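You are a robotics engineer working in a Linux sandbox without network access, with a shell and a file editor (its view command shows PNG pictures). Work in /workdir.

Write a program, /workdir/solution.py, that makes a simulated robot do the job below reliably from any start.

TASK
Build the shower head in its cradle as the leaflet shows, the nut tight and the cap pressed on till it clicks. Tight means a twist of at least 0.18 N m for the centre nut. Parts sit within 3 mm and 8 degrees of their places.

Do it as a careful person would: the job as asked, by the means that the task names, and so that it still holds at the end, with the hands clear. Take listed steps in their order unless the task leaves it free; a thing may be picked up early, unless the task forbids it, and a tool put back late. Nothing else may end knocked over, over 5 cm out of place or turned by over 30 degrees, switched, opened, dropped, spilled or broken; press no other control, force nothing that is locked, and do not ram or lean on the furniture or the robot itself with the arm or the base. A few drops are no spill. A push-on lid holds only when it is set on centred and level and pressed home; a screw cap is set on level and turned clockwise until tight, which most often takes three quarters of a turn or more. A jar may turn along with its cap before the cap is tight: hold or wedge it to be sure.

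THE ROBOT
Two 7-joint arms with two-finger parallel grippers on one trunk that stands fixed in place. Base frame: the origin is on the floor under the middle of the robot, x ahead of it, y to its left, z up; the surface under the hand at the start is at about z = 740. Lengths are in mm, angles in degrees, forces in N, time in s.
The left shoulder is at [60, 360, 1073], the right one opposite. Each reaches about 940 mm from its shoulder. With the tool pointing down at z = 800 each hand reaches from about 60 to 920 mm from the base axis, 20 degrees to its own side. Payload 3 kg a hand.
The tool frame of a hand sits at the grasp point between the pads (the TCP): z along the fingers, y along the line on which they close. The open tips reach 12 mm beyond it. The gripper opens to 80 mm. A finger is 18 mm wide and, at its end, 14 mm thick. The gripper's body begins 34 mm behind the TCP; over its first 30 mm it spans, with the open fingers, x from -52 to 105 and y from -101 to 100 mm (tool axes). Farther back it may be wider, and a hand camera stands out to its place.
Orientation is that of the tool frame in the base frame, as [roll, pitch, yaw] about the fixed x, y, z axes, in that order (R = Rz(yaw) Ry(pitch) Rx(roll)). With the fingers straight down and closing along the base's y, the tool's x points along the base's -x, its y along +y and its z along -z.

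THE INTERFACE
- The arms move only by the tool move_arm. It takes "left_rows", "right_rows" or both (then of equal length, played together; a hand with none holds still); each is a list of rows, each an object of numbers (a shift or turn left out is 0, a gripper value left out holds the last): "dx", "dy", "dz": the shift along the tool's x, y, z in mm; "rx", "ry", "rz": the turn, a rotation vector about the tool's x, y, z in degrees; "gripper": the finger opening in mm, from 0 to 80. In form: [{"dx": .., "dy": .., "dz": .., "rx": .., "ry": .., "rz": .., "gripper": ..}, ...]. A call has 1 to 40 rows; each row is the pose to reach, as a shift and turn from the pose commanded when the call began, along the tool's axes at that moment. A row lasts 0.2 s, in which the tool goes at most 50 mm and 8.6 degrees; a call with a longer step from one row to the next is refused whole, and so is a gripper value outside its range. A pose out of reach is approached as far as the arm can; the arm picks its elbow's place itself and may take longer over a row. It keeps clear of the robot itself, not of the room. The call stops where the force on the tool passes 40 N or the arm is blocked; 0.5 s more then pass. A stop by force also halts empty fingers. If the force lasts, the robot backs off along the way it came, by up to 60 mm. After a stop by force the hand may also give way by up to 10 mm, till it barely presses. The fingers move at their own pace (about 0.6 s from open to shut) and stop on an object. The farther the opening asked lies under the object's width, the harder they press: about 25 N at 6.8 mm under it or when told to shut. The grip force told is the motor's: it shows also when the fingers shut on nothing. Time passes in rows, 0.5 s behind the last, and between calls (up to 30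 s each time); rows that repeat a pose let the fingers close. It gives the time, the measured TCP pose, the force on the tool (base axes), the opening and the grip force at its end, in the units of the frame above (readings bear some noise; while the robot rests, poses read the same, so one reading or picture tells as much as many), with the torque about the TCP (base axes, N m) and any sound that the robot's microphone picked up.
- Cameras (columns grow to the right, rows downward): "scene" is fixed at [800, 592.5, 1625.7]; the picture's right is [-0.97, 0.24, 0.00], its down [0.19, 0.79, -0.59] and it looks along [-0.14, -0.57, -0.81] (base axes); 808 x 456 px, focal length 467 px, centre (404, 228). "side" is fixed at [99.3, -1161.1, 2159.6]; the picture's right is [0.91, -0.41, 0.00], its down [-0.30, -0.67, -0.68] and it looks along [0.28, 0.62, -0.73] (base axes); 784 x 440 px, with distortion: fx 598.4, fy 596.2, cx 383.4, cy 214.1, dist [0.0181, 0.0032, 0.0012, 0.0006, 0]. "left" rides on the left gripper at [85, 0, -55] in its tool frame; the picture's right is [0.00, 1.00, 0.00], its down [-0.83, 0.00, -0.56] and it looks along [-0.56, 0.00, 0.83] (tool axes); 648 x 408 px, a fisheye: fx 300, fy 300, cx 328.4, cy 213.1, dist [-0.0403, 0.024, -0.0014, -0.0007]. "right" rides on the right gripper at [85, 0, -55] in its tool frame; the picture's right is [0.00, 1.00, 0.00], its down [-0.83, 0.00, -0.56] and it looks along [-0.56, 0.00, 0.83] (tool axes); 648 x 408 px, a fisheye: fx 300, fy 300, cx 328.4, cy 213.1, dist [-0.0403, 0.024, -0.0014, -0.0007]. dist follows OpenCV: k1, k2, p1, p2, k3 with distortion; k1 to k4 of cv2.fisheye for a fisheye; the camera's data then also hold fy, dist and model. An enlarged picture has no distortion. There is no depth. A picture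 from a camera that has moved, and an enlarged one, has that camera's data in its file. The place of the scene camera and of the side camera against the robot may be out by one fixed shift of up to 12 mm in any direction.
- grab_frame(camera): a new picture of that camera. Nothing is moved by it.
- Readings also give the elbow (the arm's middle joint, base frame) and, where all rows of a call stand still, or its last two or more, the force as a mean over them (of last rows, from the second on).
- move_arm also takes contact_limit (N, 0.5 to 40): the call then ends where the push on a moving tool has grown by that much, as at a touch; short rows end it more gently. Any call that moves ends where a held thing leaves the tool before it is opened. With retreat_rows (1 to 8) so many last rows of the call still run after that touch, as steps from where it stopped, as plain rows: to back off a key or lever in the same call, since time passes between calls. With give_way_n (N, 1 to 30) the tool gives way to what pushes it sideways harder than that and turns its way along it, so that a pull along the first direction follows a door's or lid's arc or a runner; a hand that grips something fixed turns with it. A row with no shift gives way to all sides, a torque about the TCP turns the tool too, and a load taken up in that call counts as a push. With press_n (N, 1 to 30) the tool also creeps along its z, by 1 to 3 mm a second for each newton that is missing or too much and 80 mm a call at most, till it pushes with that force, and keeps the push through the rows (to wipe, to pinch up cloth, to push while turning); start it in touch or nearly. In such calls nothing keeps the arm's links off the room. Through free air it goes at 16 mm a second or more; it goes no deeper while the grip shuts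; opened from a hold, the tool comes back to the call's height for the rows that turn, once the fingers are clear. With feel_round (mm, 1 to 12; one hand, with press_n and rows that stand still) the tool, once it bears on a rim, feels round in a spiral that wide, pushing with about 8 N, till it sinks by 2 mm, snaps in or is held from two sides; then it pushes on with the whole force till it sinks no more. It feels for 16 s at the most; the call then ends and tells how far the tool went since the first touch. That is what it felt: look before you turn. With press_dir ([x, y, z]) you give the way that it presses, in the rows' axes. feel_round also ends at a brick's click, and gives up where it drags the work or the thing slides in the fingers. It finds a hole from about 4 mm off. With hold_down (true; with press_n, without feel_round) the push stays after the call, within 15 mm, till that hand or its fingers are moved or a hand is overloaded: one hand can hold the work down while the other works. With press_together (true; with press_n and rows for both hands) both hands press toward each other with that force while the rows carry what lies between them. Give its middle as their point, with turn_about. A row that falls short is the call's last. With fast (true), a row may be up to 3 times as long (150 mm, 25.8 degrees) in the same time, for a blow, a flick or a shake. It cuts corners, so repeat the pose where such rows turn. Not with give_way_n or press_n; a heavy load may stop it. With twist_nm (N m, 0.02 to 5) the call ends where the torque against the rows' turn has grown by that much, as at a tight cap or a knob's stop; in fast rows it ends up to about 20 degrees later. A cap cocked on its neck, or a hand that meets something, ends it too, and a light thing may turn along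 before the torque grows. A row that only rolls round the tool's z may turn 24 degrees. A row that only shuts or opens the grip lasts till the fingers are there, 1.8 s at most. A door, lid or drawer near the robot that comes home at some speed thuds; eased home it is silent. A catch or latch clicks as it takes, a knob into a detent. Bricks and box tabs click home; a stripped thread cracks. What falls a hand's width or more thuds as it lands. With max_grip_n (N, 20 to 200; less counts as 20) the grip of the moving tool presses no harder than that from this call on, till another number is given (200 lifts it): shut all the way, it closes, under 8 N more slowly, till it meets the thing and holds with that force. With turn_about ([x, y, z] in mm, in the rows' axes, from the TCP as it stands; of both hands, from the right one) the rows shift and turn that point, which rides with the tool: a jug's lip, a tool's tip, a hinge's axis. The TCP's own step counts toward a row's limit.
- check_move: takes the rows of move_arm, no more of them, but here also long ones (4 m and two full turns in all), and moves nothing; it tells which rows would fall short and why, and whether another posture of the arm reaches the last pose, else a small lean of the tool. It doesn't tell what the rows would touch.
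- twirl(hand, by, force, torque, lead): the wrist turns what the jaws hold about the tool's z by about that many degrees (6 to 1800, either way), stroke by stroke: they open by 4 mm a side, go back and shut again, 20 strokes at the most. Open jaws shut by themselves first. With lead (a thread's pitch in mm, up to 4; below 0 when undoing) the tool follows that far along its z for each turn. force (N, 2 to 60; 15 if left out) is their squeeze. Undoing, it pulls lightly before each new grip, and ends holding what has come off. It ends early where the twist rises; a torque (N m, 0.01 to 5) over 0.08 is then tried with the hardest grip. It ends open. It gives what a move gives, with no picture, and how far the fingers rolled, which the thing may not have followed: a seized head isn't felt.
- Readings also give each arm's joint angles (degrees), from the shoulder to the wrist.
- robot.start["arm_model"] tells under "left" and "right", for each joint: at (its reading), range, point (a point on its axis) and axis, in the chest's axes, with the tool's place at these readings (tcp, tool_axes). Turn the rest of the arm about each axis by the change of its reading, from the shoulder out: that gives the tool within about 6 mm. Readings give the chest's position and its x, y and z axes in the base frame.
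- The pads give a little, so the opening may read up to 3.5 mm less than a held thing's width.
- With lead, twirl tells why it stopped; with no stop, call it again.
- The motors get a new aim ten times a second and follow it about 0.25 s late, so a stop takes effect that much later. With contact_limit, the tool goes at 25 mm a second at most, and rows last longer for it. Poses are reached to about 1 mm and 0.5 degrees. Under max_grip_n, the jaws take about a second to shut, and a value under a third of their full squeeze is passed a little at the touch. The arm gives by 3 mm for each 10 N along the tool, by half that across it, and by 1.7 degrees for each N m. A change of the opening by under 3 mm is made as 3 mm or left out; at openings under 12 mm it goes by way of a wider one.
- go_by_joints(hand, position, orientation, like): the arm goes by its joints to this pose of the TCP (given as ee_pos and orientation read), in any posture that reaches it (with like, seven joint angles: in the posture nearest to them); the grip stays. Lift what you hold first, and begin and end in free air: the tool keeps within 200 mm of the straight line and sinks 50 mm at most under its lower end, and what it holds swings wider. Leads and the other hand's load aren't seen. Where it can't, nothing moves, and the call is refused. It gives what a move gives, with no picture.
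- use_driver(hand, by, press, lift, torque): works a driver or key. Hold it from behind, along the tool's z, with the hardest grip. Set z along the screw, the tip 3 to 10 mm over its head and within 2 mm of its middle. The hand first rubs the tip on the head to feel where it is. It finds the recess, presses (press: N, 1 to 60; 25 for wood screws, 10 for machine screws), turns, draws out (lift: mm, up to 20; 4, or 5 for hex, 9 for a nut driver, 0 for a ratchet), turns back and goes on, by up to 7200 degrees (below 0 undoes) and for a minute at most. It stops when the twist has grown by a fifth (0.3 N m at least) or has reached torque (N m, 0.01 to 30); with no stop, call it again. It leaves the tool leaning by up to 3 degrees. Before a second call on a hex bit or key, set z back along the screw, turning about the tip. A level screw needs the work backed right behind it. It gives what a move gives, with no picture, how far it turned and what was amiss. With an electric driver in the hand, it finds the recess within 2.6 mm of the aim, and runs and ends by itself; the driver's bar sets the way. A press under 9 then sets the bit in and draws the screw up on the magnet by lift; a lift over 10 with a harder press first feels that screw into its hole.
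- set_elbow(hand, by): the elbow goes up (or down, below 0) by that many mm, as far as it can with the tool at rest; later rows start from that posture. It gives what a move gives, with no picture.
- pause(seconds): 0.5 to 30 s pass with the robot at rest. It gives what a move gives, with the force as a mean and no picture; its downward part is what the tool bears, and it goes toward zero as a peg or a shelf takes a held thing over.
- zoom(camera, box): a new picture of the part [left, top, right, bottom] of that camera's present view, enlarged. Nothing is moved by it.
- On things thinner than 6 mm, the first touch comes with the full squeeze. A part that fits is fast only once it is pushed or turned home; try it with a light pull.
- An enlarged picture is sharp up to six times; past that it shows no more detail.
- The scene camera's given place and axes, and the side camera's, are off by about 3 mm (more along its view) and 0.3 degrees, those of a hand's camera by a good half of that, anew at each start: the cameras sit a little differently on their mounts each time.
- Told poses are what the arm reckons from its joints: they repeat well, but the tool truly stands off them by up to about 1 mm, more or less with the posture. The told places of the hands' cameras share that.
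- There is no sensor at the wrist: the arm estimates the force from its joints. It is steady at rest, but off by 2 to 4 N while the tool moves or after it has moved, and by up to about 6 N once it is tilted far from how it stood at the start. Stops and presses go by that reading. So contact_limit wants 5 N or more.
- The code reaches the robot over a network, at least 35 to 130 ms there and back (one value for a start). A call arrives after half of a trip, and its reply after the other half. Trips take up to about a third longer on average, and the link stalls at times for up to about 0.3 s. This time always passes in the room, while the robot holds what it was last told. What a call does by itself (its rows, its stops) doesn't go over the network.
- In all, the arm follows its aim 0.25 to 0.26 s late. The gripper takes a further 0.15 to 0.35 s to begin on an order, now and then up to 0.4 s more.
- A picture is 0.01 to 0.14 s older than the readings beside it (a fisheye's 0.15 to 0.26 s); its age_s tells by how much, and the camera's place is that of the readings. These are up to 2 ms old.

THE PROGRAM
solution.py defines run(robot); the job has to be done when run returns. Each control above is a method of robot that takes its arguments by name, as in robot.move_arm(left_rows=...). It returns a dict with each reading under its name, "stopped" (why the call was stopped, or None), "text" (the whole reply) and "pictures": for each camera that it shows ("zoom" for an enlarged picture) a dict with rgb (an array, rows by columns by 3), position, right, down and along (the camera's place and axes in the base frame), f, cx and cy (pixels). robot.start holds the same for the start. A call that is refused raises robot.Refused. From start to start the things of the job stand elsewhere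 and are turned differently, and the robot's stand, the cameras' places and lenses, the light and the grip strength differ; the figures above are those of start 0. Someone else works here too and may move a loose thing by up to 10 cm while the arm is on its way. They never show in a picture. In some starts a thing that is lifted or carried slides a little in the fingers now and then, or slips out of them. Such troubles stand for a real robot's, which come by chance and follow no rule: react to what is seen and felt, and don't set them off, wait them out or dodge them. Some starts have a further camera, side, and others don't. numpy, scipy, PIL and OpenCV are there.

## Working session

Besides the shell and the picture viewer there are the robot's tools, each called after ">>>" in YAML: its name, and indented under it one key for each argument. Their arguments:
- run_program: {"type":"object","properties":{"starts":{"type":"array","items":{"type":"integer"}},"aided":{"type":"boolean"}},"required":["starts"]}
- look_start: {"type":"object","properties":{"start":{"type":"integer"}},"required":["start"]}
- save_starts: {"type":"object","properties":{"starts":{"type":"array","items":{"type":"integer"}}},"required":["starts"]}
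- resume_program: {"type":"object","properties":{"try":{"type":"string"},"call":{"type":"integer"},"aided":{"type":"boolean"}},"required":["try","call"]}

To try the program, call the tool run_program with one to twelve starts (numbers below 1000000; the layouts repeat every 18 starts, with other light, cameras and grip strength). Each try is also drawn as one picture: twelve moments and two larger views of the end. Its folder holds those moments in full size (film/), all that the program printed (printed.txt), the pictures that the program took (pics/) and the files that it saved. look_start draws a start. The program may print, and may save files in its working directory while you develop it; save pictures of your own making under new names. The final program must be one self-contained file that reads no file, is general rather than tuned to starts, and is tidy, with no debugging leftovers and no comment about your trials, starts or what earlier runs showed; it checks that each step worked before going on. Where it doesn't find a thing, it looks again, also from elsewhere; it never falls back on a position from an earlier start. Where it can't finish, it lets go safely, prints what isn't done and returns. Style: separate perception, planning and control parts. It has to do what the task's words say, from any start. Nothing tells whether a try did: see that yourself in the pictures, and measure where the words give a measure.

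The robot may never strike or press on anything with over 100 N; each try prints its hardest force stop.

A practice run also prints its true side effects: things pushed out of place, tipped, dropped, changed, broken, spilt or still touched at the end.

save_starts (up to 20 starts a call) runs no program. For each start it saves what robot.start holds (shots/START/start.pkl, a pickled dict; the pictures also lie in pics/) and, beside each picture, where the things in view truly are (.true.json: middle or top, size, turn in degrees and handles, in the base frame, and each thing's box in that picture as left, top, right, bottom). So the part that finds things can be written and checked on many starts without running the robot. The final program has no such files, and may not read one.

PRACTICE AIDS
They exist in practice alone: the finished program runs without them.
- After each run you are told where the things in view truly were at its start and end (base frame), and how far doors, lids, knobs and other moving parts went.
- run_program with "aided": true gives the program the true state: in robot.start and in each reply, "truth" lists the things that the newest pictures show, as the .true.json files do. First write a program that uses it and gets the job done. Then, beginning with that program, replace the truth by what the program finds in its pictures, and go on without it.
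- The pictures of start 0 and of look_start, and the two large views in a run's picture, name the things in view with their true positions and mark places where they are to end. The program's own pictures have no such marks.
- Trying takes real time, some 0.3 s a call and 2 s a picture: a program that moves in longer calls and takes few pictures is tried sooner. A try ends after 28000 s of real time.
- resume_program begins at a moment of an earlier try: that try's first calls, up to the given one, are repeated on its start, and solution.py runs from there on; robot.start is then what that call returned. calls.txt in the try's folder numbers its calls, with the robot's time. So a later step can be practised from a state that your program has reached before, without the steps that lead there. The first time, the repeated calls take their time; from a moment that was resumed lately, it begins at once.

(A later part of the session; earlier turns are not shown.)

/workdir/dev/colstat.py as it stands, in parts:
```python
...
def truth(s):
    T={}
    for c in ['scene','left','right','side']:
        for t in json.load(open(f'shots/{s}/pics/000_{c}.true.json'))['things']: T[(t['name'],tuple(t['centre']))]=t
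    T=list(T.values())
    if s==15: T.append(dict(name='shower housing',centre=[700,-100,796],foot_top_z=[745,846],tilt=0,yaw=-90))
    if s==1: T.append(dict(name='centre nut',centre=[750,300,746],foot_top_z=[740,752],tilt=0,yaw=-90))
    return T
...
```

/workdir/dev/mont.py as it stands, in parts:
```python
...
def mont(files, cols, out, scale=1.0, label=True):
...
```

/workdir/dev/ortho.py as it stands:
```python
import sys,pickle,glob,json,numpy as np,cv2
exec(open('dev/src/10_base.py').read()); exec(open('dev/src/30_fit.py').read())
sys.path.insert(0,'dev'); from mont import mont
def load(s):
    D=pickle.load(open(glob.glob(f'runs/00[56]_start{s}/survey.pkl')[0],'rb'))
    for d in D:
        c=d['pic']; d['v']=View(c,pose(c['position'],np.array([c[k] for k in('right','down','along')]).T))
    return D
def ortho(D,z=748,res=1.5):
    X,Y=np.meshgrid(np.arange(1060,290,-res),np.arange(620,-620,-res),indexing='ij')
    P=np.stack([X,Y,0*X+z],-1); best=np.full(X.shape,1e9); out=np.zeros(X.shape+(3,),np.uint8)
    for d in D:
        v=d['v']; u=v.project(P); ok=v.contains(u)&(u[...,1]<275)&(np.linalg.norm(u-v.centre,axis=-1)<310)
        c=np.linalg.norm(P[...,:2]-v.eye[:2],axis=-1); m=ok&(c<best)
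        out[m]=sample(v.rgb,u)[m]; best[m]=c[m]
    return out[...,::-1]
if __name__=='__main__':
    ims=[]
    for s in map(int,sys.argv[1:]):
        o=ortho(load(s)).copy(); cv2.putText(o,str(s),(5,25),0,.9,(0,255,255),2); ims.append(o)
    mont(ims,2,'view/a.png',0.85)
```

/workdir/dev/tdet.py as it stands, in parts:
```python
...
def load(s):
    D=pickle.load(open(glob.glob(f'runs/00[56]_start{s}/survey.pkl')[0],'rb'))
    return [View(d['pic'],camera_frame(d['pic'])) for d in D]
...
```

```bash
cd /workdir && cat dev/ehead.py dev/e2.py dev/e4.py dev/tdet.py
```

```text
NAMES={'white strainer':STRAINER,'flow limiter':LIMITER,'rubber seal':SEAL,'pod carrier':CARRIER,'rain pod':RAIN_POD,'mist pod':MIST_POD,'pulse turbine':TURBINE,'spray face':FACE,'centre nut':NUT,'trim cap':CAP,'shower housing':HOUSING}
TIP={STRAINER:3,LIMITER:2.5,SEAL:2.6,CARRIER:5.5,RAIN_POD:11.5,MIST_POD:11.5,TURBINE:3.5,FACE:11.5,NUT:2.5,CAP:4}
def local_grasp(model,yaw,lean,side=1):
    R=pointing(0,lean); c,s=math.cos(math.radians(lean)),abs(math.sin(math.radians(lean)))
    tip=max(TIP[model]-(9*c-4*s)*s/c, model.grip[1]+1.2)
    p=np.array([0,side*model.grip[0] if model is SEAL else 0,tip+4*c+9*s])
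    return upright([0,0,0],yaw)@pose(p-8*R[:,2],R)
def width(m): return 6.7 if m is SEAL else 2*m.grip[0]
def viewpoint(hand,point,yaw,lean,dist):
    R=pointing(yaw,lean); return pose(point-R@apply(hand.mount,[0,0,dist]),R)
def locate(hand,thing,spread,blockers=(),axes=np.eye(3)):
    v=hand.zoom(thing.middle,thing.model.radius*1.1+2.5*max(spread[:3])+(10 if thing.model is HOUSING else 0))
    return EdgeFit(v,thing,spread,[hand.gripper,*blockers],axes).solve()
def park(h): h.move(pose([400,h.arm.side*400,1020],pointing(0)))
def cal(h,housing):
    c=housing.pose[:3,3]+RIM*UP; n=h.arm.neutral_yaw(c); b=h.arm.bearing(c)-90*h.arm.side; S=[]
    s=h.arm.side
    for yaw,lean,d in((n+80*s,0,260),(n+100*s,0,190),(n,0,190),(b,20,205),(b,-22,175),(n-100*s,0,190)):
        T=viewpoint(h,c,yaw,lean,d)
        if not h.arm.reaches(T): log('skip',yaw,lean); continue
        h.move(T,rest=2); f=locate(h,housing,[5,5,5,.3,.3,0])
        S.append((h.pose,inverse(h.pose@h.mount)@f.pose))
    m0=h.mount; h.mount,P,w=calibrate(h.mount,S); log('CAL',h.name,(inverse(m0)@h.mount)[:3,3],turn_vector((inverse(m0)@h.mount)[:3,:3]),P[:3,3],w)
    return P
def tr(robot,hand,name):
    robot.grab_frame(camera='scene')
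    log('   TRUTH',[(t['name'],t['centre'],t['foot_top_z'],t['tilt'],t['yaw']) for t in robot.truth if t['name'] in name])
def shot(hand,point,r,name):
    v=hand.zoom(point,r); cv2.imwrite(name+'.jpg',cv2.rotate((255*(v.rgb[...,::-1]/255.)**.7).astype(np.uint8),cv2.ROTATE_180))

def hands0(robot):
    L,R=Hand(robot,'left'),Hand(robot,'right')
    R.mount=R.mount@pose([-1.78,.91,1.64],turn([-.14,0,-.05])); L.mount=L.mount@pose([.69,.07,-5.56],turn([-.03,.1,-.03]))
    return L,R
def resumed0(robot):
    now=robot.start; robot.start=_pk.load(open('/workdir/shots/0/start.pkl','rb')); L,R=hands0(robot); L._read(now); R._read(now); return L,R
NAMES={'white strainer':STRAINER,'flow limiter':LIMITER,'rubber seal':SEAL,'pod carrier':CARRIER,'rain pod':RAIN_POD,'mist pod':MIST_POD,'pulse turbine':TURBINE,'spray face':FACE,'centre nut':NUT,'trim cap':CAP,'shower housing':HOUSING}
TIP={STRAINER:3,LIMITER:2.5,SEAL:1.5,CARRIER:9.2,RAIN_POD:11.5,MIST_POD:11.5,TURBINE:3.5,FACE:11.5,NUT:2.5,CAP:4}
def local_grasp(model,yaw,lean,side=1):
    R=pointing(0,lean); c,s=math.cos(math.radians(lean)),abs(math.sin(math.radians(lean)))
    tip=max(TIP[model]-(9*c-4*s)*s/c, model.grip[1]+1.2)
    p=np.array([0,side*model.grip[0] if model is SEAL else 0,tip+4*c+9*s])
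    return upright([0,0,0],yaw)@pose(p-8*R[:,2],R)
def width(m): return 6.7 if m is SEAL else 2*m.grip[0]
def viewpoint(hand,point,yaw,lean,dist):
    R=pointing(yaw,lean); return pose(point-R@apply(hand.mount,[0,0,dist]),R)
def locate(hand,thing,spread,blockers=(),axes=np.eye(3)):
    v=hand.zoom(thing.middle,thing.model.radius*1.1+2.5*max(spread[:3])+(10 if thing.model is HOUSING else 0))
    return EdgeFit(v,thing,spread,[hand.gripper,*blockers],axes).solve()
def park(h): h.move(pose([400,h.arm.side*400,1020],pointing(0)))
def cal(h,housing):
    c=housing.pose[:3,3]+RIM*UP; n=h.arm.neutral_yaw(c); b=h.arm.bearing(c)-90*h.arm.side; S=[]
    s=h.arm.side
    for yaw,lean,d in((n+80*s,0,260),(n+100*s,0,190),(n,0,190),(b,20,205),(b,-22,175),(n-100*s,0,190)):
        T=viewpoint(h,c,yaw,lean,d)
        if not h.arm.reaches(T): log('skip',yaw,lean); continue
        h.move(T,rest=2); f=locate(h,housing,[5,5,5,.3,.3,0])
        S.append((h.pose,inverse(h.pose@h.mount)@f.pose))
    m0=h.mount; h.mount,P,w=calibrate(h.mount,S); log('CAL',h.name,(inverse(m0)@h.mount)[:3,3],turn_vector((inverse(m0)@h.mount)[:3,:3]),P[:3,3],w)
    return P
def tr(robot,hand,name):
    robot.grab_frame(camera='scene')
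    log('   TRUTH',[(t['name'],t['centre'],t['foot_top_z'],t['tilt'],t['yaw']) for t in robot.truth if t['name'] in name])
def shot(hand,point,r,name):
    v=hand.zoom(point,r); cv2.imwrite(name+'.jpg',cv2.rotate((255*(v.rgb[...,::-1]/255.)**.7).astype(np.uint8),cv2.ROTATE_180))

def hands0(robot):
    L,R=Hand(robot,'left'),Hand(robot,'right')
    R.mount=R.mount@pose([-1.78,.91,1.64],turn([-.14,0,-.05])); L.mount=L.mount@pose([.69,.07,-5.56],turn([-.03,.1,-.03]))
    return L,R
def experiment(robot):
    L,R=Hand(robot,'left'),Hand(robot,'right')
    things=[Thing(NAMES[t['name']],upright([*t['centre'][:2],740 if 'housing' in t['name'] else t['foot_top_z'][0]],t['yaw']+90)) for t in robot.start['truth']]
    housing=[t for t in things if t.model is HOUSING][0]; housing.pose=pose(housing.pose[:3,3]); H={}
    L,R=hands0(robot); H=dict(right=pose([650.3,-1.3,739.7]),left=pose([649.6,-.7,740.])); park(L); park(R)
    steps=[(STRAINER,FLOOR,0,0),(LIMITER,FLOOR+9,0,0),(SEAL,LEDGE,0,0),(CARRIER,66.6,0,0)]+[(RAIN_POD,70.1,46,a) for a in(60,180,300)]+[(MIST_POD,70.1,46,a) for a in(0,120,240)]+[(TURBINE,70.1,0,0),(FACE,RIM,0,0),(NUT,94.8,0,0),(CAP,95,0,0)]
    done=[]; cur=None
    k=-1
    while len(done)<len(steps) and k<18:
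        k+=1; m,z,r,a=steps[len(done)]
        th=[t for t in things if t.model is m and t not in done][0]; log('=====',k,m.name)
        h=L if th.pose[1,3]>0 else R
        if cur is not None and cur is not h: park(cur)
        cur=h; housing.pose=H[h.name]; seat=shifted(housing.pose,r*direction(a)+z*UP)
        T=Terrain(740)
        for t in things:
            if t is not th: T.add(t)
        w=width(m); op=w+(10 if m not in(CARRIER,) else 7); pts=np.vstack([HAND_BODY,finger_points(w,op)]); best=None
        for lean in(0,8,15,22,-8,-15,-22,-30):
            for yaw in range(0,360,10):
                g=th.pose@local_grasp(m,yaw,lean,-1)
                if not h.arm.reaches(g) or not h.arm.reaches(raised(g,100)): continue
                c=T.clearance(apply(g,pts))
                if c<2: continue
                cost=abs(lean)+abs(h.arm.yaw(g)-h.arm.bearing(g[:3,3]))*.05+20/c
                if best is None or cost<best[0]: best=(cost,yaw,lean,c)
        log('plan',best); loc=local_grasp(m,best[1],best[2],-1); g=th.pose@loc; big=m.radius>50
        h.move(pose([*g[:2,3],950],g[:3,:3]),opening=80)
        h.move(raised(g,95 if big else 60),rest=2)
        th.pose=locate(h,th,[2,2,2,1,1,3] if big else [2,2,.7,.2,.2,0],[t for t in things if t is not th]).pose
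        g=th.pose@loc
        h.move(raised(g,22),opening=op,rest=3); h.move(g,step=5,contact_limit=10)
        held=Thing(m,inverse(h.pose)@th.pose)
        h.follow([h.pose]*2,opening=0,max_grip_n=20 if m is not NUT else 40); h.follow([h.pose]*2)
        h.move(raised(h.pose,15),step=5,rest=0); h.move(pose([*h.pose[:2,3],930],h.pose[:3,:3]))
        if h.opening<2: log('LOST'); tr(robot,h,('rubber seal',)); t=[t for t in robot.truth if NAMES.get(t['name']) is m][0]; th.pose=upright([*t['centre'][:2],t['foot_top_z'][0]]); continue
        def inhand():
            f=locate(h,Thing(m,h.pose@held.pose),[1.5,1,1.5,.7,1.5,2 if big else 0],[housing,*done],h.pose[:3,:3]); new=inverse(h.pose)@f.pose
            log('   inhand',new[:3,3],'change',new[:3,3]-held.pose[:3,3],turn_vector(new[:3,:3]@held.pose[:3,:3].T)); held.pose=new
        inhand(); best=None
        T=Terrain(740)
        for t in [housing,*done]: T.add(t)
        pts=np.vstack([HAND_BODY,finger_points(w,w+4)])
        for yaw in range(0,360,60 if m.sixfold else 5):
            for up in np.arange(0,20,1.):
                g=raised(seat,up)@upright([0,0,0],yaw)@inverse(held.pose)
                if not h.arm.reaches(g): break
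                c=T.clearance(apply(g,pts))
                if c>=1:
                    cost=up+abs(h.arm.yaw(g)-h.arm.bearing(g[:3,3]))*.02+1/c
                    if best is None or cost<best[0]: best=(cost,yaw,up,c)
                    break
        log('place',best); seat=seat@upright([0,0,0],best[1])
        top=POST_TOP+6-z if r==0 else 28
        g=raised(seat,top)@inverse(held.pose)
        h.move(pose([*g[:2,3],930],g[:3,:3])); h.move(g,rest=2)
        inhand(); f=locate(h,housing,[1,1,1,.1,.1,0],[Thing(m,h.pose@held.pose),*done])
        g=raised(seat,top)@inverse(held.pose); h.move(g); log('   err',(h.pose@held.pose)[:3,3]-raised(seat,top)[:3,3])
        shot(h,raised(seat,top-10)[:3,3],m.radius+25,'s%02da'%k)
        h.move(raised(seat,best[2]-(3 if best[2]==0 else 0))@inverse(held.pose),step=3,contact_limit=7)
        log('   ended at',(h.pose@held.pose)[:3,3]-seat[:3,3])
        shot(h,(h.pose@held.pose)[:3,3],m.radius+25,'s%02db'%k)
        if m is NUT:
            h._read(robot.twirl(hand=h.name,by=720,force=20,torque=.25,lead=1.0)); shot(h,(h.pose@held.pose)[:3,3],m.radius+25,'s%02dt'%k);  tr(robot,h,('centre nut',))
        else: h.set_opening(h.opening+5)
        h.move(raised(h.pose,20),step=8,rest=0)
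        if m is CAP:
            h.set_opening(0); h.move(raised(h.pose,-25),step=2,contact_limit=30); h.move(raised(h.pose,30))
        h.move(viewpoint(h,housing.pose[:3,3]+RIM*UP,h.arm.yaw(h.pose),0,190),opening=80,rest=2)
        th.pose=locate(h,Thing(m,seat),[1,1,3,2,2,2 if m.sixfold else 0],[housing,*done]).pose; done.append(th); log('   final',th.pose[:3,3]-seat[:3,3])
        shot(h,housing.pose[:3,3]+RIM*UP,90,'s%02dc'%k); tr(robot,h,(m.name,'white '+m.name,'rubber '+m.name,'pulse '+m.name))
        h.move(raised(h.pose,35))
NAMES={'white strainer':STRAINER,'flow limiter':LIMITER,'rubber seal':SEAL,'pod carrier':CARRIER,'rain pod':RAIN_POD,'mist pod':MIST_POD,'pulse turbine':TURBINE,'spray face':FACE,'centre nut':NUT,'trim cap':CAP,'shower housing':HOUSING}
TIP={STRAINER:3,LIMITER:2.5,SEAL:2.6,CARRIER:5.5,RAIN_POD:11.5,MIST_POD:11.5,TURBINE:3.5,FACE:11.5,NUT:2.5,CAP:4}
def local_grasp(model,yaw,lean,side=1):
    R=pointing(0,lean); c,s=math.cos(math.radians(lean)),abs(math.sin(math.radians(lean)))
    tip=max(TIP[model]-(9*c-4*s)*s/c, model.grip[1]+1.2)
    p=np.array([0,side*model.grip[0] if model is SEAL else 0,tip+4*c+9*s])
    return upright([0,0,0],yaw)@pose(p-8*R[:,2],R)
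def width(m): return 6.7 if m is SEAL else 2*m.grip[0]
def viewpoint(hand,point,yaw,lean,dist):
    R=pointing(yaw,lean); return pose(point-R@apply(hand.mount,[0,0,dist]),R)
def locate(hand,thing,spread,blockers=(),axes=np.eye(3)):
    v=hand.zoom(thing.middle,thing.model.radius*1.1+2.5*max(spread[:3])+(10 if thing.model is HOUSING else 0))
    return EdgeFit(v,thing,spread,[hand.gripper,*blockers],axes).solve()
def park(h): h.move(pose([400,h.arm.side*400,1020],pointing(0)))
def cal(h,housing):
    c=housing.pose[:3,3]+RIM*UP; n=h.arm.neutral_yaw(c); b=h.arm.bearing(c)-90*h.arm.side; S=[]
    s=h.arm.side
    for yaw,lean,d in((n+80*s,0,260),(n+100*s,0,190),(n,0,190),(b,20,205),(b,-22,175),(n-100*s,0,190)):
        T=viewpoint(h,c,yaw,lean,d)
        if not h.arm.reaches(T): log('skip',yaw,lean); continue
        h.move(T,rest=2); f=locate(h,housing,[5,5,5,.3,.3,0])
        S.append((h.pose,inverse(h.pose@h.mount)@f.pose))
    m0=h.mount; h.mount,P,w=calibrate(h.mount,S); log('CAL',h.name,(inverse(m0)@h.mount)[:3,3],turn_vector((inverse(m0)@h.mount)[:3,:3]),P[:3,3],w)
    return P
def tr(robot,hand,name):
    robot.grab_frame(camera='scene')
    log('   TRUTH',[(t['name'],t['centre'],t['foot_top_z'],t['tilt'],t['yaw']) for t in robot.truth if t['name'] in name])
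def shot(hand,point,r,name):
    v=hand.zoom(point,r); cv2.imwrite(name+'.jpg',cv2.rotate((255*(v.rgb[...,::-1]/255.)**.7).astype(np.uint8),cv2.ROTATE_180))

def hands0(robot):
    L,R=Hand(robot,'left'),Hand(robot,'right')
    R.mount=R.mount@pose([-1.78,.91,1.64],turn([-.14,0,-.05])); L.mount=L.mount@pose([.69,.07,-5.56],turn([-.03,.1,-.03]))
    return L,R
def resumed0(robot):
    now=robot.start; robot.start=_pk.load(open('/workdir/shots/0/start.pkl','rb')); L,R=hands0(robot); L._read(now); R._read(now); return L,R
def experiment(robot):
    def T():
        robot.grab_frame(camera='scene'); d={t['name']:t for t in robot.truth}; n,h=d['centre nut'],d['shower housing']; log('      nut',n['centre'],n['yaw'],'housing',h['centre'],h['yaw'],'rel',wrap(n['yaw']-h['yaw']))
    L,R=resumed0(robot); c=np.array([649.6,-.5,740])
    yaw=70
    L.follow([L.pose@pose([0,0,0],turn([0,0,-20*k])) for k in range(1,6)])
    L.move(pose(c+109.5*UP,pointing(yaw-180+24)),rest=2)
    Rr=pointing(yaw,58); edge=c+85*UP-70*direction(yaw); g=pose(edge-Rr@[9,0,12],Rr)
    R.move(shifted(g,-100*direction(yaw)+120*UP),opening=0); R.move(shifted(g,-40*direction(yaw)+10*UP)); R.move(raised(g,6),step=10)
    R.follow([R.pose]*10,press_n=15,press_dir=(Rr.T@-UP).round(3).tolist(),hold_down=True); log('   vs',R.pose[:3,3]-g[:3,3]); T()
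    cv2.imwrite('sc.png',robot.zoom(camera='scene',box=[330,130,490,280])['pictures']['zoom']['rgb'][...,::-1])
    for rep in range(2):
        r=robot.move_arm(left_rows=[dict(gripper=0)]*3,max_grip_n=200)
        for k in range(16):
            r=robot.move_arm(left_rows=[dict(rz=1.5),dict(rz=3),dict(rz=3)]); log('      R',r['right_wrist_force'],r['right_wrist_torque'])
            if k%2: T()
        robot.move_arm(left_rows=[dict(gripper=38)]*2); robot.move_arm(left_rows=[dict(rz=-16*k) for k in(1,2,3,3)]); T()
import sys,time,glob,pickle,json
for f in sorted(glob.glob('dev/src/[1-4]*.py')): exec(open(f).read())
src=open('dev/colstat.py').read(); exec(src[src.index('def truth'):src.index('def feat')])
np.set_printoptions(precision=1,suppress=True,linewidth=170)
NAMES={'white strainer':STRAINER,'flow limiter':LIMITER,'rubber seal':SEAL,'pod carrier':CARRIER,'rain pod':RAIN_POD,'mist pod':MIST_POD,'pulse turbine':TURBINE,'spray face':FACE,'centre nut':NUT,'trim cap':CAP,'shower housing':HOUSING}
W=[STRAINER,LIMITER,SEAL,CARRIER]+[RAIN_POD]*3+[MIST_POD]*3+[TURBINE,FACE,NUT,CAP]
COL=np.array([(90,60,30),(255,255,255),(0,0,0),(0,255,0),(255,120,0),(0,0,255),(0,200,200),(0,130,255),(110,150,190)],float)
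def load(s):
    D=pickle.load(open(glob.glob(f'runs/00[56]_start{s}/survey.pkl')[0],'rb'))
    return [View(d['pic'],camera_frame(d['pic'])) for d in D]
def paint(tv,h=7):
    sh,seen=tv.layer(h); im=(np.stack(list(sh.values()),-1)@COL*seen[...,None]).astype(np.uint8); return im
if __name__=='__main__':
  ims=[]
  for s in map(int,sys.argv[1:]):
    t0=time.time(); tv=TopView(load(s),740); H=tv.find_housing(); th=tv.find_parts(W,H); out=[]; sc=[]
    for t in truth(s):
        m=NAMES.get(t['name'])
        if not m: continue
        c=[x for x in th+[H] if x.model is m]; d=[np.linalg.norm(x.middle[:2]-t['centre'][:2]) for x in c]
        if not c or min(d)>6: out.append('%s %s'%(m.name,'MISSING' if not c else 'off %.0f'%min(d)))
        elif m.large:
            x=c[0]; e=(x.middle[2]-t['centre'][2] if m is not HOUSING else 0,tilt_of(x.pose)-t['tilt'],wrap(yaw_of(x.pose)-t['yaw']-90,60) if m.sixfold else 0)
            if abs(e[0])>6 or abs(e[1])>2 or abs(e[2])>3: out.append('%s %s'%(m.name,np.array(e)))
    low=sorted((round(x.score,2),x.model.name) for x in th if not x.model.large)[:2]
    print(s,'%.1fs'%(time.time()-t0),out,low)
    im=paint(tv); b=tv.bulk([H]+[x for x in th if x.model.large]); im[b]=im[b]*.5+[60,0,60]
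    for x in th+[H]: cv2.circle(im,tuple(int(v) for v in ((x.middle[:2]-tv.CORNER)/2)[::-1]),int(x.model.radius/2+3),(255,0,255),1)
    ims.append(im[::-1,::-1].copy())
  sys.path.insert(0,'dev'); from mont import mont; mont(ims[:4],2,'view/a.png',1)
```

View /workdir/start0/pics/000_scene.png

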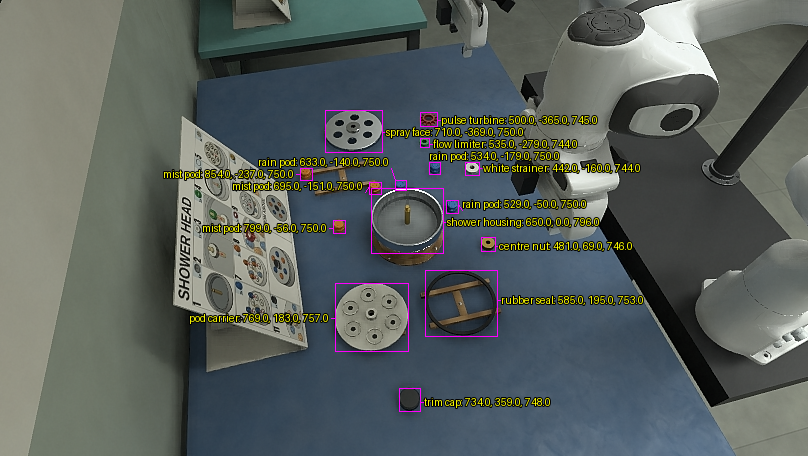

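```bash
cd /workdir && ls runs shots shots/0 shots/0/pics && cat dev/mont.py && python3 dev/tdet.py 7 8 9 11 13 14 15 16 17 && python3 - <<'E'
import json,glob
d=json.load(open('shots/0/pics/000_scene.true.json'))
for t in (d if isinstance(d,list) else d['things']): print(t)
E
```

```text
runs:
002_start0
003_start0
004_start0
005_start0
005_start1
005_start10
005_start11
005_start2
005_start3
005_start4
005_start5
005_start6
005_start7
005_start8
005_start9
006_start12
006_start13
006_start14
006_start15
006_start16
006_start17
007_start0
008_start0
009_start0
010_start0
011_start0
012_start0
013_start0
014_start0
015_start0

shots:
0
1
10
1013
11
12
13
14
15
16
17
18
2
20032
3
300051
37
4
400070
5
555
56
6
7
75
7777
8
9
94
999989

shots/0:
pics
start.pkl

shots/0/pics:
000_left.json
000_left.png
000_left.true.json
000_right.json
000_right.png
000_right.true.json
000_scene.json
000_scene.png
000_scene.true.json
000_side.json
000_side.png
000_side.true.json
import sys, cv2, numpy as np
def mont(files, cols, out, scale=1.0, label=True):
    ims=[]
    for f in files:
        im=cv2.imread(f) if isinstance(f,str) else f
        if scale!=1: im=cv2.resize(im,None,fx=scale,fy=scale,interpolation=cv2.INTER_AREA if scale<1 else cv2.INTER_CUBIC)
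        if label and isinstance(f,str): cv2.putText(im,f[-28:],(3,14),0,0.45,(0,255,255),1)
        ims.append(im)
    h=max(i.shape[0] for i in ims); w=max(i.shape[1] for i in ims)
    rows=(len(ims)+cols-1)//cols
    M=np.zeros((rows*h,cols*w,3),np.uint8)
    for k,i in enumerate(ims):
        M[k//cols*h:k//cols*h+i.shape[0],k%cols*w:k%cols*w+i.shape[1]]=i
    cv2.imwrite(out,M)
if __name__=='__main__':
    mont(sys.argv[4:],int(sys.argv[2]),sys.argv[1],float(sys.argv[3]))
7 4.5s [] [(0.88, 'centre nut'), (0.9, 'mist pod')]
8 4.9s [] [(0.9, 'mist pod'), (0.91, 'mist pod')]
9 5.0s [] [(0.9, 'mist pod'), (0.91, 'centre nut')]
11 4.8s [] [(0.9, 'mist pod'), (0.91, 'centre nut')]
13 4.9s [] [(0.82, 'mist pod'), (0.88, 'mist pod')]
14 4.7s [] [(0.88, 'centre nut'), (0.9, 'mist pod')]
15 4.6s ['strainer off 597'] [(0.7, 'strainer'), (0.9, 'centre nut')]
16 4.6s [] [(0.88, 'centre nut'), (0.92, 'mist pod')]
17 4.7s [] [(0.91, 'centre nut'), (0.91, 'mist pod')]
{'name': 'white strainer', 'centre': [442.0, -160.0, 744.0], 'size': [34.0, 34.0, 9.0], 'yaw': -35.0, 'tilt': 0, 'foot_top_z': [740.0, 749.0], 'box': [465, 162, 479, 175]}
{'name': 'flow limiter', 'centre': [535.0, -279.0, 744.0], 'size': [25.0, 25.0, 9.0], 'yaw': 124.0, 'tilt': 0, 'foot_top_z': [740.0, 749.0], 'box': [420, 138, 429, 147]}
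{'name': 'rubber seal', 'centre': [585.0, 195.0, 753.0], 'size': [146.0, 146.0, 6.0], 'yaw': -90.0, 'tilt': 0, 'foot_top_z': [750.0, 756.0], 'box': [425, 270, 497, 336]}
{'name': 'pod carrier', 'centre': [769.0, 183.0, 757.0], 'size': [147.0, 147.0, 15.0], 'yaw': 177.0, 'tilt': 0, 'foot_top_z': [750.0, 765.0], 'box': [335, 283, 408, 351]}
{'name': 'rain pod', 'centre': [633.0, -140.0, 750.0], 'size': [28.0, 28.0, 20.0], 'yaw': -41.0, 'tilt': 0, 'foot_top_z': [740.0, 760.0], 'box': [395, 180, 406, 190]}
{'name': 'mist pod', 'centre': [695.0, -151.0, 750.0], 'size': [28.0, 28.0, 20.0], 'yaw': 25.0, 'tilt': 0, 'foot_top_z': [740.0, 760.0], 'box': [369, 182, 381, 194]}
{'name': 'rain pod', 'centre': [529.0, -50.0, 750.0], 'size': [28.0, 28.0, 20.0], 'yaw': -95.0, 'tilt': 0, 'foot_top_z': [740.0, 760.0], 'box': [446, 200, 458, 213]}
{'name': 'mist pod', 'centre': [799.0, -56.0, 750.0], 'size': [28.0, 28.0, 20.0], 'yaw': -168.0, 'tilt': 0, 'foot_top_z': [740.0, 760.0], 'box': [333, 220, 345, 233]}
{'name': 'rain pod', 'centre': [534.0, -179.0, 750.0], 'size': [28.0, 28.0, 20.0], 'yaw': -86.0, 'tilt': 0, 'foot_top_z': [740.0, 760.0], 'box': [429, 162, 440, 174]}
{'name': 'mist pod', 'centre': [854.0, -237.0, 750.0], 'size': [28.0, 28.0, 20.0], 'yaw': -92.0, 'tilt': 0, 'foot_top_z': [740.0, 760.0], 'box': [300, 168, 312, 180]}
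{'name': 'pulse turbine', 'centre': [500.0, -365.0, 745.0], 'size': [48.0, 48.0, 10.0], 'yaw': -149.0, 'tilt': 0, 'foot_top_z': [740.0, 749.0], 'box': [420, 112, 437, 126]}
{'name': 'spray face', 'centre': [710.0, -369.0, 750.0], 'size': [156.0, 156.0, 20.0], 'yaw': 166.0, 'tilt': 0, 'foot_top_z': [740.0, 760.0], 'box': [325, 110, 382, 152]}
{'name': 'centre nut', 'centre': [481.0, 69.0, 746.0], 'size': [30.0, 30.0, 12.0], 'yaw': -39.0, 'tilt': 0, 'foot_top_z': [740.0, 752.0], 'box': [481, 237, 495, 251]}
{'name': 'trim cap', 'centre': [734.0, 359.0, 748.0], 'size': [38.0, 38.0, 16.0], 'yaw': -24.0, 'tilt': 0, 'foot_top_z': [740.0, 756.0], 'box': [399, 388, 420, 411]}
{'name': 'shower housing', 'centre': [650.0, 0.0, 796.0], 'size': [156.0, 156.0, 101.0], 'yaw': -90.0, 'tilt': 0, 'foot_top_z': [745.0, 846.0], 'box': [371, 188, 443, 253]}
```

```bash
cd /workdir && cat dev/colstat.py | head -20; python3 - <<'E'
import json,glob,pickle
exec(open('dev/colstat.py').read().split('def feat')[0].split('def truth')[0]) if 0 else None
src=open('dev/colstat.py').read(); 
import numpy as np
exec(src[src.index('def truth'):src.index('def feat')])
for s in range(18):
    T=truth(s); h=[t for t in T if 'housing' in t['name']][0]
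    big={t['name'][-5:]:(t['centre'],t['foot_top_z'][0],t['tilt']) for t in T if t['size'][0]>100 and 'housing' not in t['name']}
    odd=[(t['name'],t['foot_top_z'],t['tilt']) for t in T if t['size'][0]<100 and (t['foot_top_z'][0]!=740 or t['tilt'])]
    print(s,h['centre'][:2],h['yaw'],len(T),big,odd)
E
ls runs/005_start3 runs/005_start3/pics | head -40
```

```text
exec(open('dev/ortho.py').read().split("if __name__")[0])
np.set_printoptions(precision=2,suppress=True,linewidth=170)
def truth(s):
    T={}
    for c in ['scene','left','right','side']:
        for t in json.load(open(f'shots/{s}/pics/000_{c}.true.json'))['things']: T[(t['name'],tuple(t['centre']))]=t
    T=list(T.values())
    if s==15: T.append(dict(name='shower housing',centre=[700,-100,796],foot_top_z=[745,846],tilt=0,yaw=-90))
    if s==1: T.append(dict(name='centre nut',centre=[750,300,746],foot_top_z=[740,752],tilt=0,yaw=-90))
    return T
def feat(rgb):
    l=np.log(rgb.astype(np.float32)+6)
    return np.stack([l.mean(-1),l[...,0]-l[...,1],l[...,2]-l[...,1]],-1)
if __name__=='__main__':
  RAD={'white strainer':(11,0),'flow limiter':(9.5,0),'rubber seal':(70,0),'pod carrier':(68,-11),'rain pod':(5,0),'mist pod':(5,0),'pulse turbine':(15,0),'spray face':(68,-10),'centre nut':(10,0),'trim cap':(8,0),'shower housing':(40,-57)}
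  S={}
  a=np.linspace(0,6.28,24); U=np.c_[np.cos(a),np.sin(a),0*a]
  for s in range(18):
    T=truth(s)
    for d in load(s):
0 [650.0, 0.0] -90.0 15 {' seal': ([585.0, 195.0, 753.0], 750.0, 0), 'rrier': ([769.0, 183.0, 757.0], 750.0, 0), ' face': ([710.0, -369.0, 750.0], 740.0, 0)} []
runs/005_start3:
calls.txt
film
film.png
pics
printed.txt
solution.py
survey.pkl

runs/005_start3/pics:
000_left.json
000_left.png
000_right.json
000_right.png
000_scene.json
000_scene.png
000_side.json
000_side.png
003_right.json
003_right.png
006_right.json
006_right.png
008_right.json
008_right.png
011_right.json
011_right.png
015_left.json
015_left.png
017_left.json
017_left.png
020_left.json
020_left.png
022_left.json
022_left.pngTraceback (most recent call last):
  File "<stdin>", line 8, in <module>
KeyError: 'size'
```

```bash
cd /workdir && python3 - <<'E'
import json,glob,pickle
src=open('dev/colstat.py').read(); 
import numpy as np
exec(src[src.index('def truth'):src.index('def feat')])
B=('rubber seal','pod carrier','spray face')
for s in range(18):
    T=truth(s); h=[t for t in T if 'housing' in t['name']][0]
    big=[(t['name'][-4:],*map(int,t['centre'][:2]),int(t['foot_top_z'][0]),t['tilt']) for t in T if t['name'] in B]
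    odd=[(t['name'],t['foot_top_z'],t['tilt']) for t in T if t['name'] not in B and t is not h and (t['foot_top_z'][0]!=740 or t['tilt'])]
    print(s,h['centre'][:2],h['yaw'],len(T),big,odd)
E
python3 - <<'E'
import cv2,sys
sys.path.insert(0,'/workdir/dev'); from mont import mont
ims=[cv2.imread(f'/workdir/shots/{s}/pics/000_scene.png')[60:456,120:640] for s in (1,3,4,9,10,15)]
mont(ims,3,'/workdir/view/a.png',1.2)
E
```

```text
0 [650.0, 0.0] -90.0 15 [('seal', 585, 195, 750, 0), ('rier', 769, 183, 750, 0), ('face', 710, -369, 740, 0)] []
1 [650.0, 0.0] -90.0 15 [('seal', 585, 195, 750, 0), ('rier', 749, 291, 752, 0), ('face', 761, -263, 739, 6)] []
2 [650.0, 50.0] -90.0 15 [('seal', 585, 245, 750, 0), ('rier', 629, 433, 740, 0), ('face', 677, -332, 740, 0)] []
3 [650.0, 0.0] -90.0 15 [('seal', 585, 195, 750, 0), ('rier', 765, 195, 750, 0), ('face', 676, -229, 749, 0)] []
4 [650.0, -100.0] -90.0 15 [('seal', 585, 95, 750, 0), ('rier', 765, 95, 750, 0), ('face', 820, -436, 740, 4)] []
5 [650.0, 0.0] -90.0 15 [('seal', 585, 195, 750, 0), ('rier', 781, 185, 750, 0), ('face', 829, -368, 740, 0)] []
6 [650.0, -100.0] -90.0 15 [('seal', 585, 95, 750, 0), ('rier', 765, 95, 750, 0), ('face', 749, -472, 740, 0)] []
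7 [650.0, 0.0] -90.0 15 [('seal', 585, 195, 750, 0), ('rier', 765, 195, 750, 0), ('face', 756, -471, 740, 0)] []
8 [650.0, 100.0] -90.0 15 [('seal', 585, 295, 750, 0), ('rier', 765, 295, 750, 0), ('face', 701, -79, 738, 4)] []
9 [650.0, -50.0] -90.0 15 [('seal', 585, 145, 750, 0), ('rier', 774, 188, 739, 8), ('face', 774, -270, 737, 6)] []
10 [650.0, -100.0] -90.0 15 [('seal', 585, 95, 750, 0), ('rier', 754, 147, 740, 7), ('face', 782, -331, 737, 6)] []
11 [650.0, 0.0] -90.0 15 [('seal', 585, 198, 750, 0), ('rier', 765, 195, 750, 0), ('face', 759, -272, 737, 5)] []
12 [750.0, 0.0] -90.0 15 [('seal', 685, 195, 750, 0), ('rier', 865, 195, 750, 0), ('face', 912, -304, 739, 4)] []
13 [650.0, 50.0] -90.0 15 [('seal', 585, 245, 750, 0), ('rier', 765, 245, 750, 0), ('face', 858, -305, 740, 0)] []
14 [650.0, 100.0] -90.0 15 [('seal', 585, 295, 750, 0), ('rier', 765, 295, 750, 0), ('face', 796, -156, 738, 4)] []
15 [700, -100] -90 15 [('seal', 635, 95, 750, 0), ('rier', 536, 328, 740, 0), ('face', 845, -485, 738, 3)] []
16 [700.0, -50.0] -90.0 15 [('seal', 635, 145, 750, 0), ('rier', 828, 179, 750, 0), ('face', 757, -491, 740, 0)] []
17 [700.0, -50.0] -90.0 15 [('seal', 635, 145, 750, 0), ('rier', 812, 127, 750, 0), ('face', 869, -374, 740, 0)] []
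```

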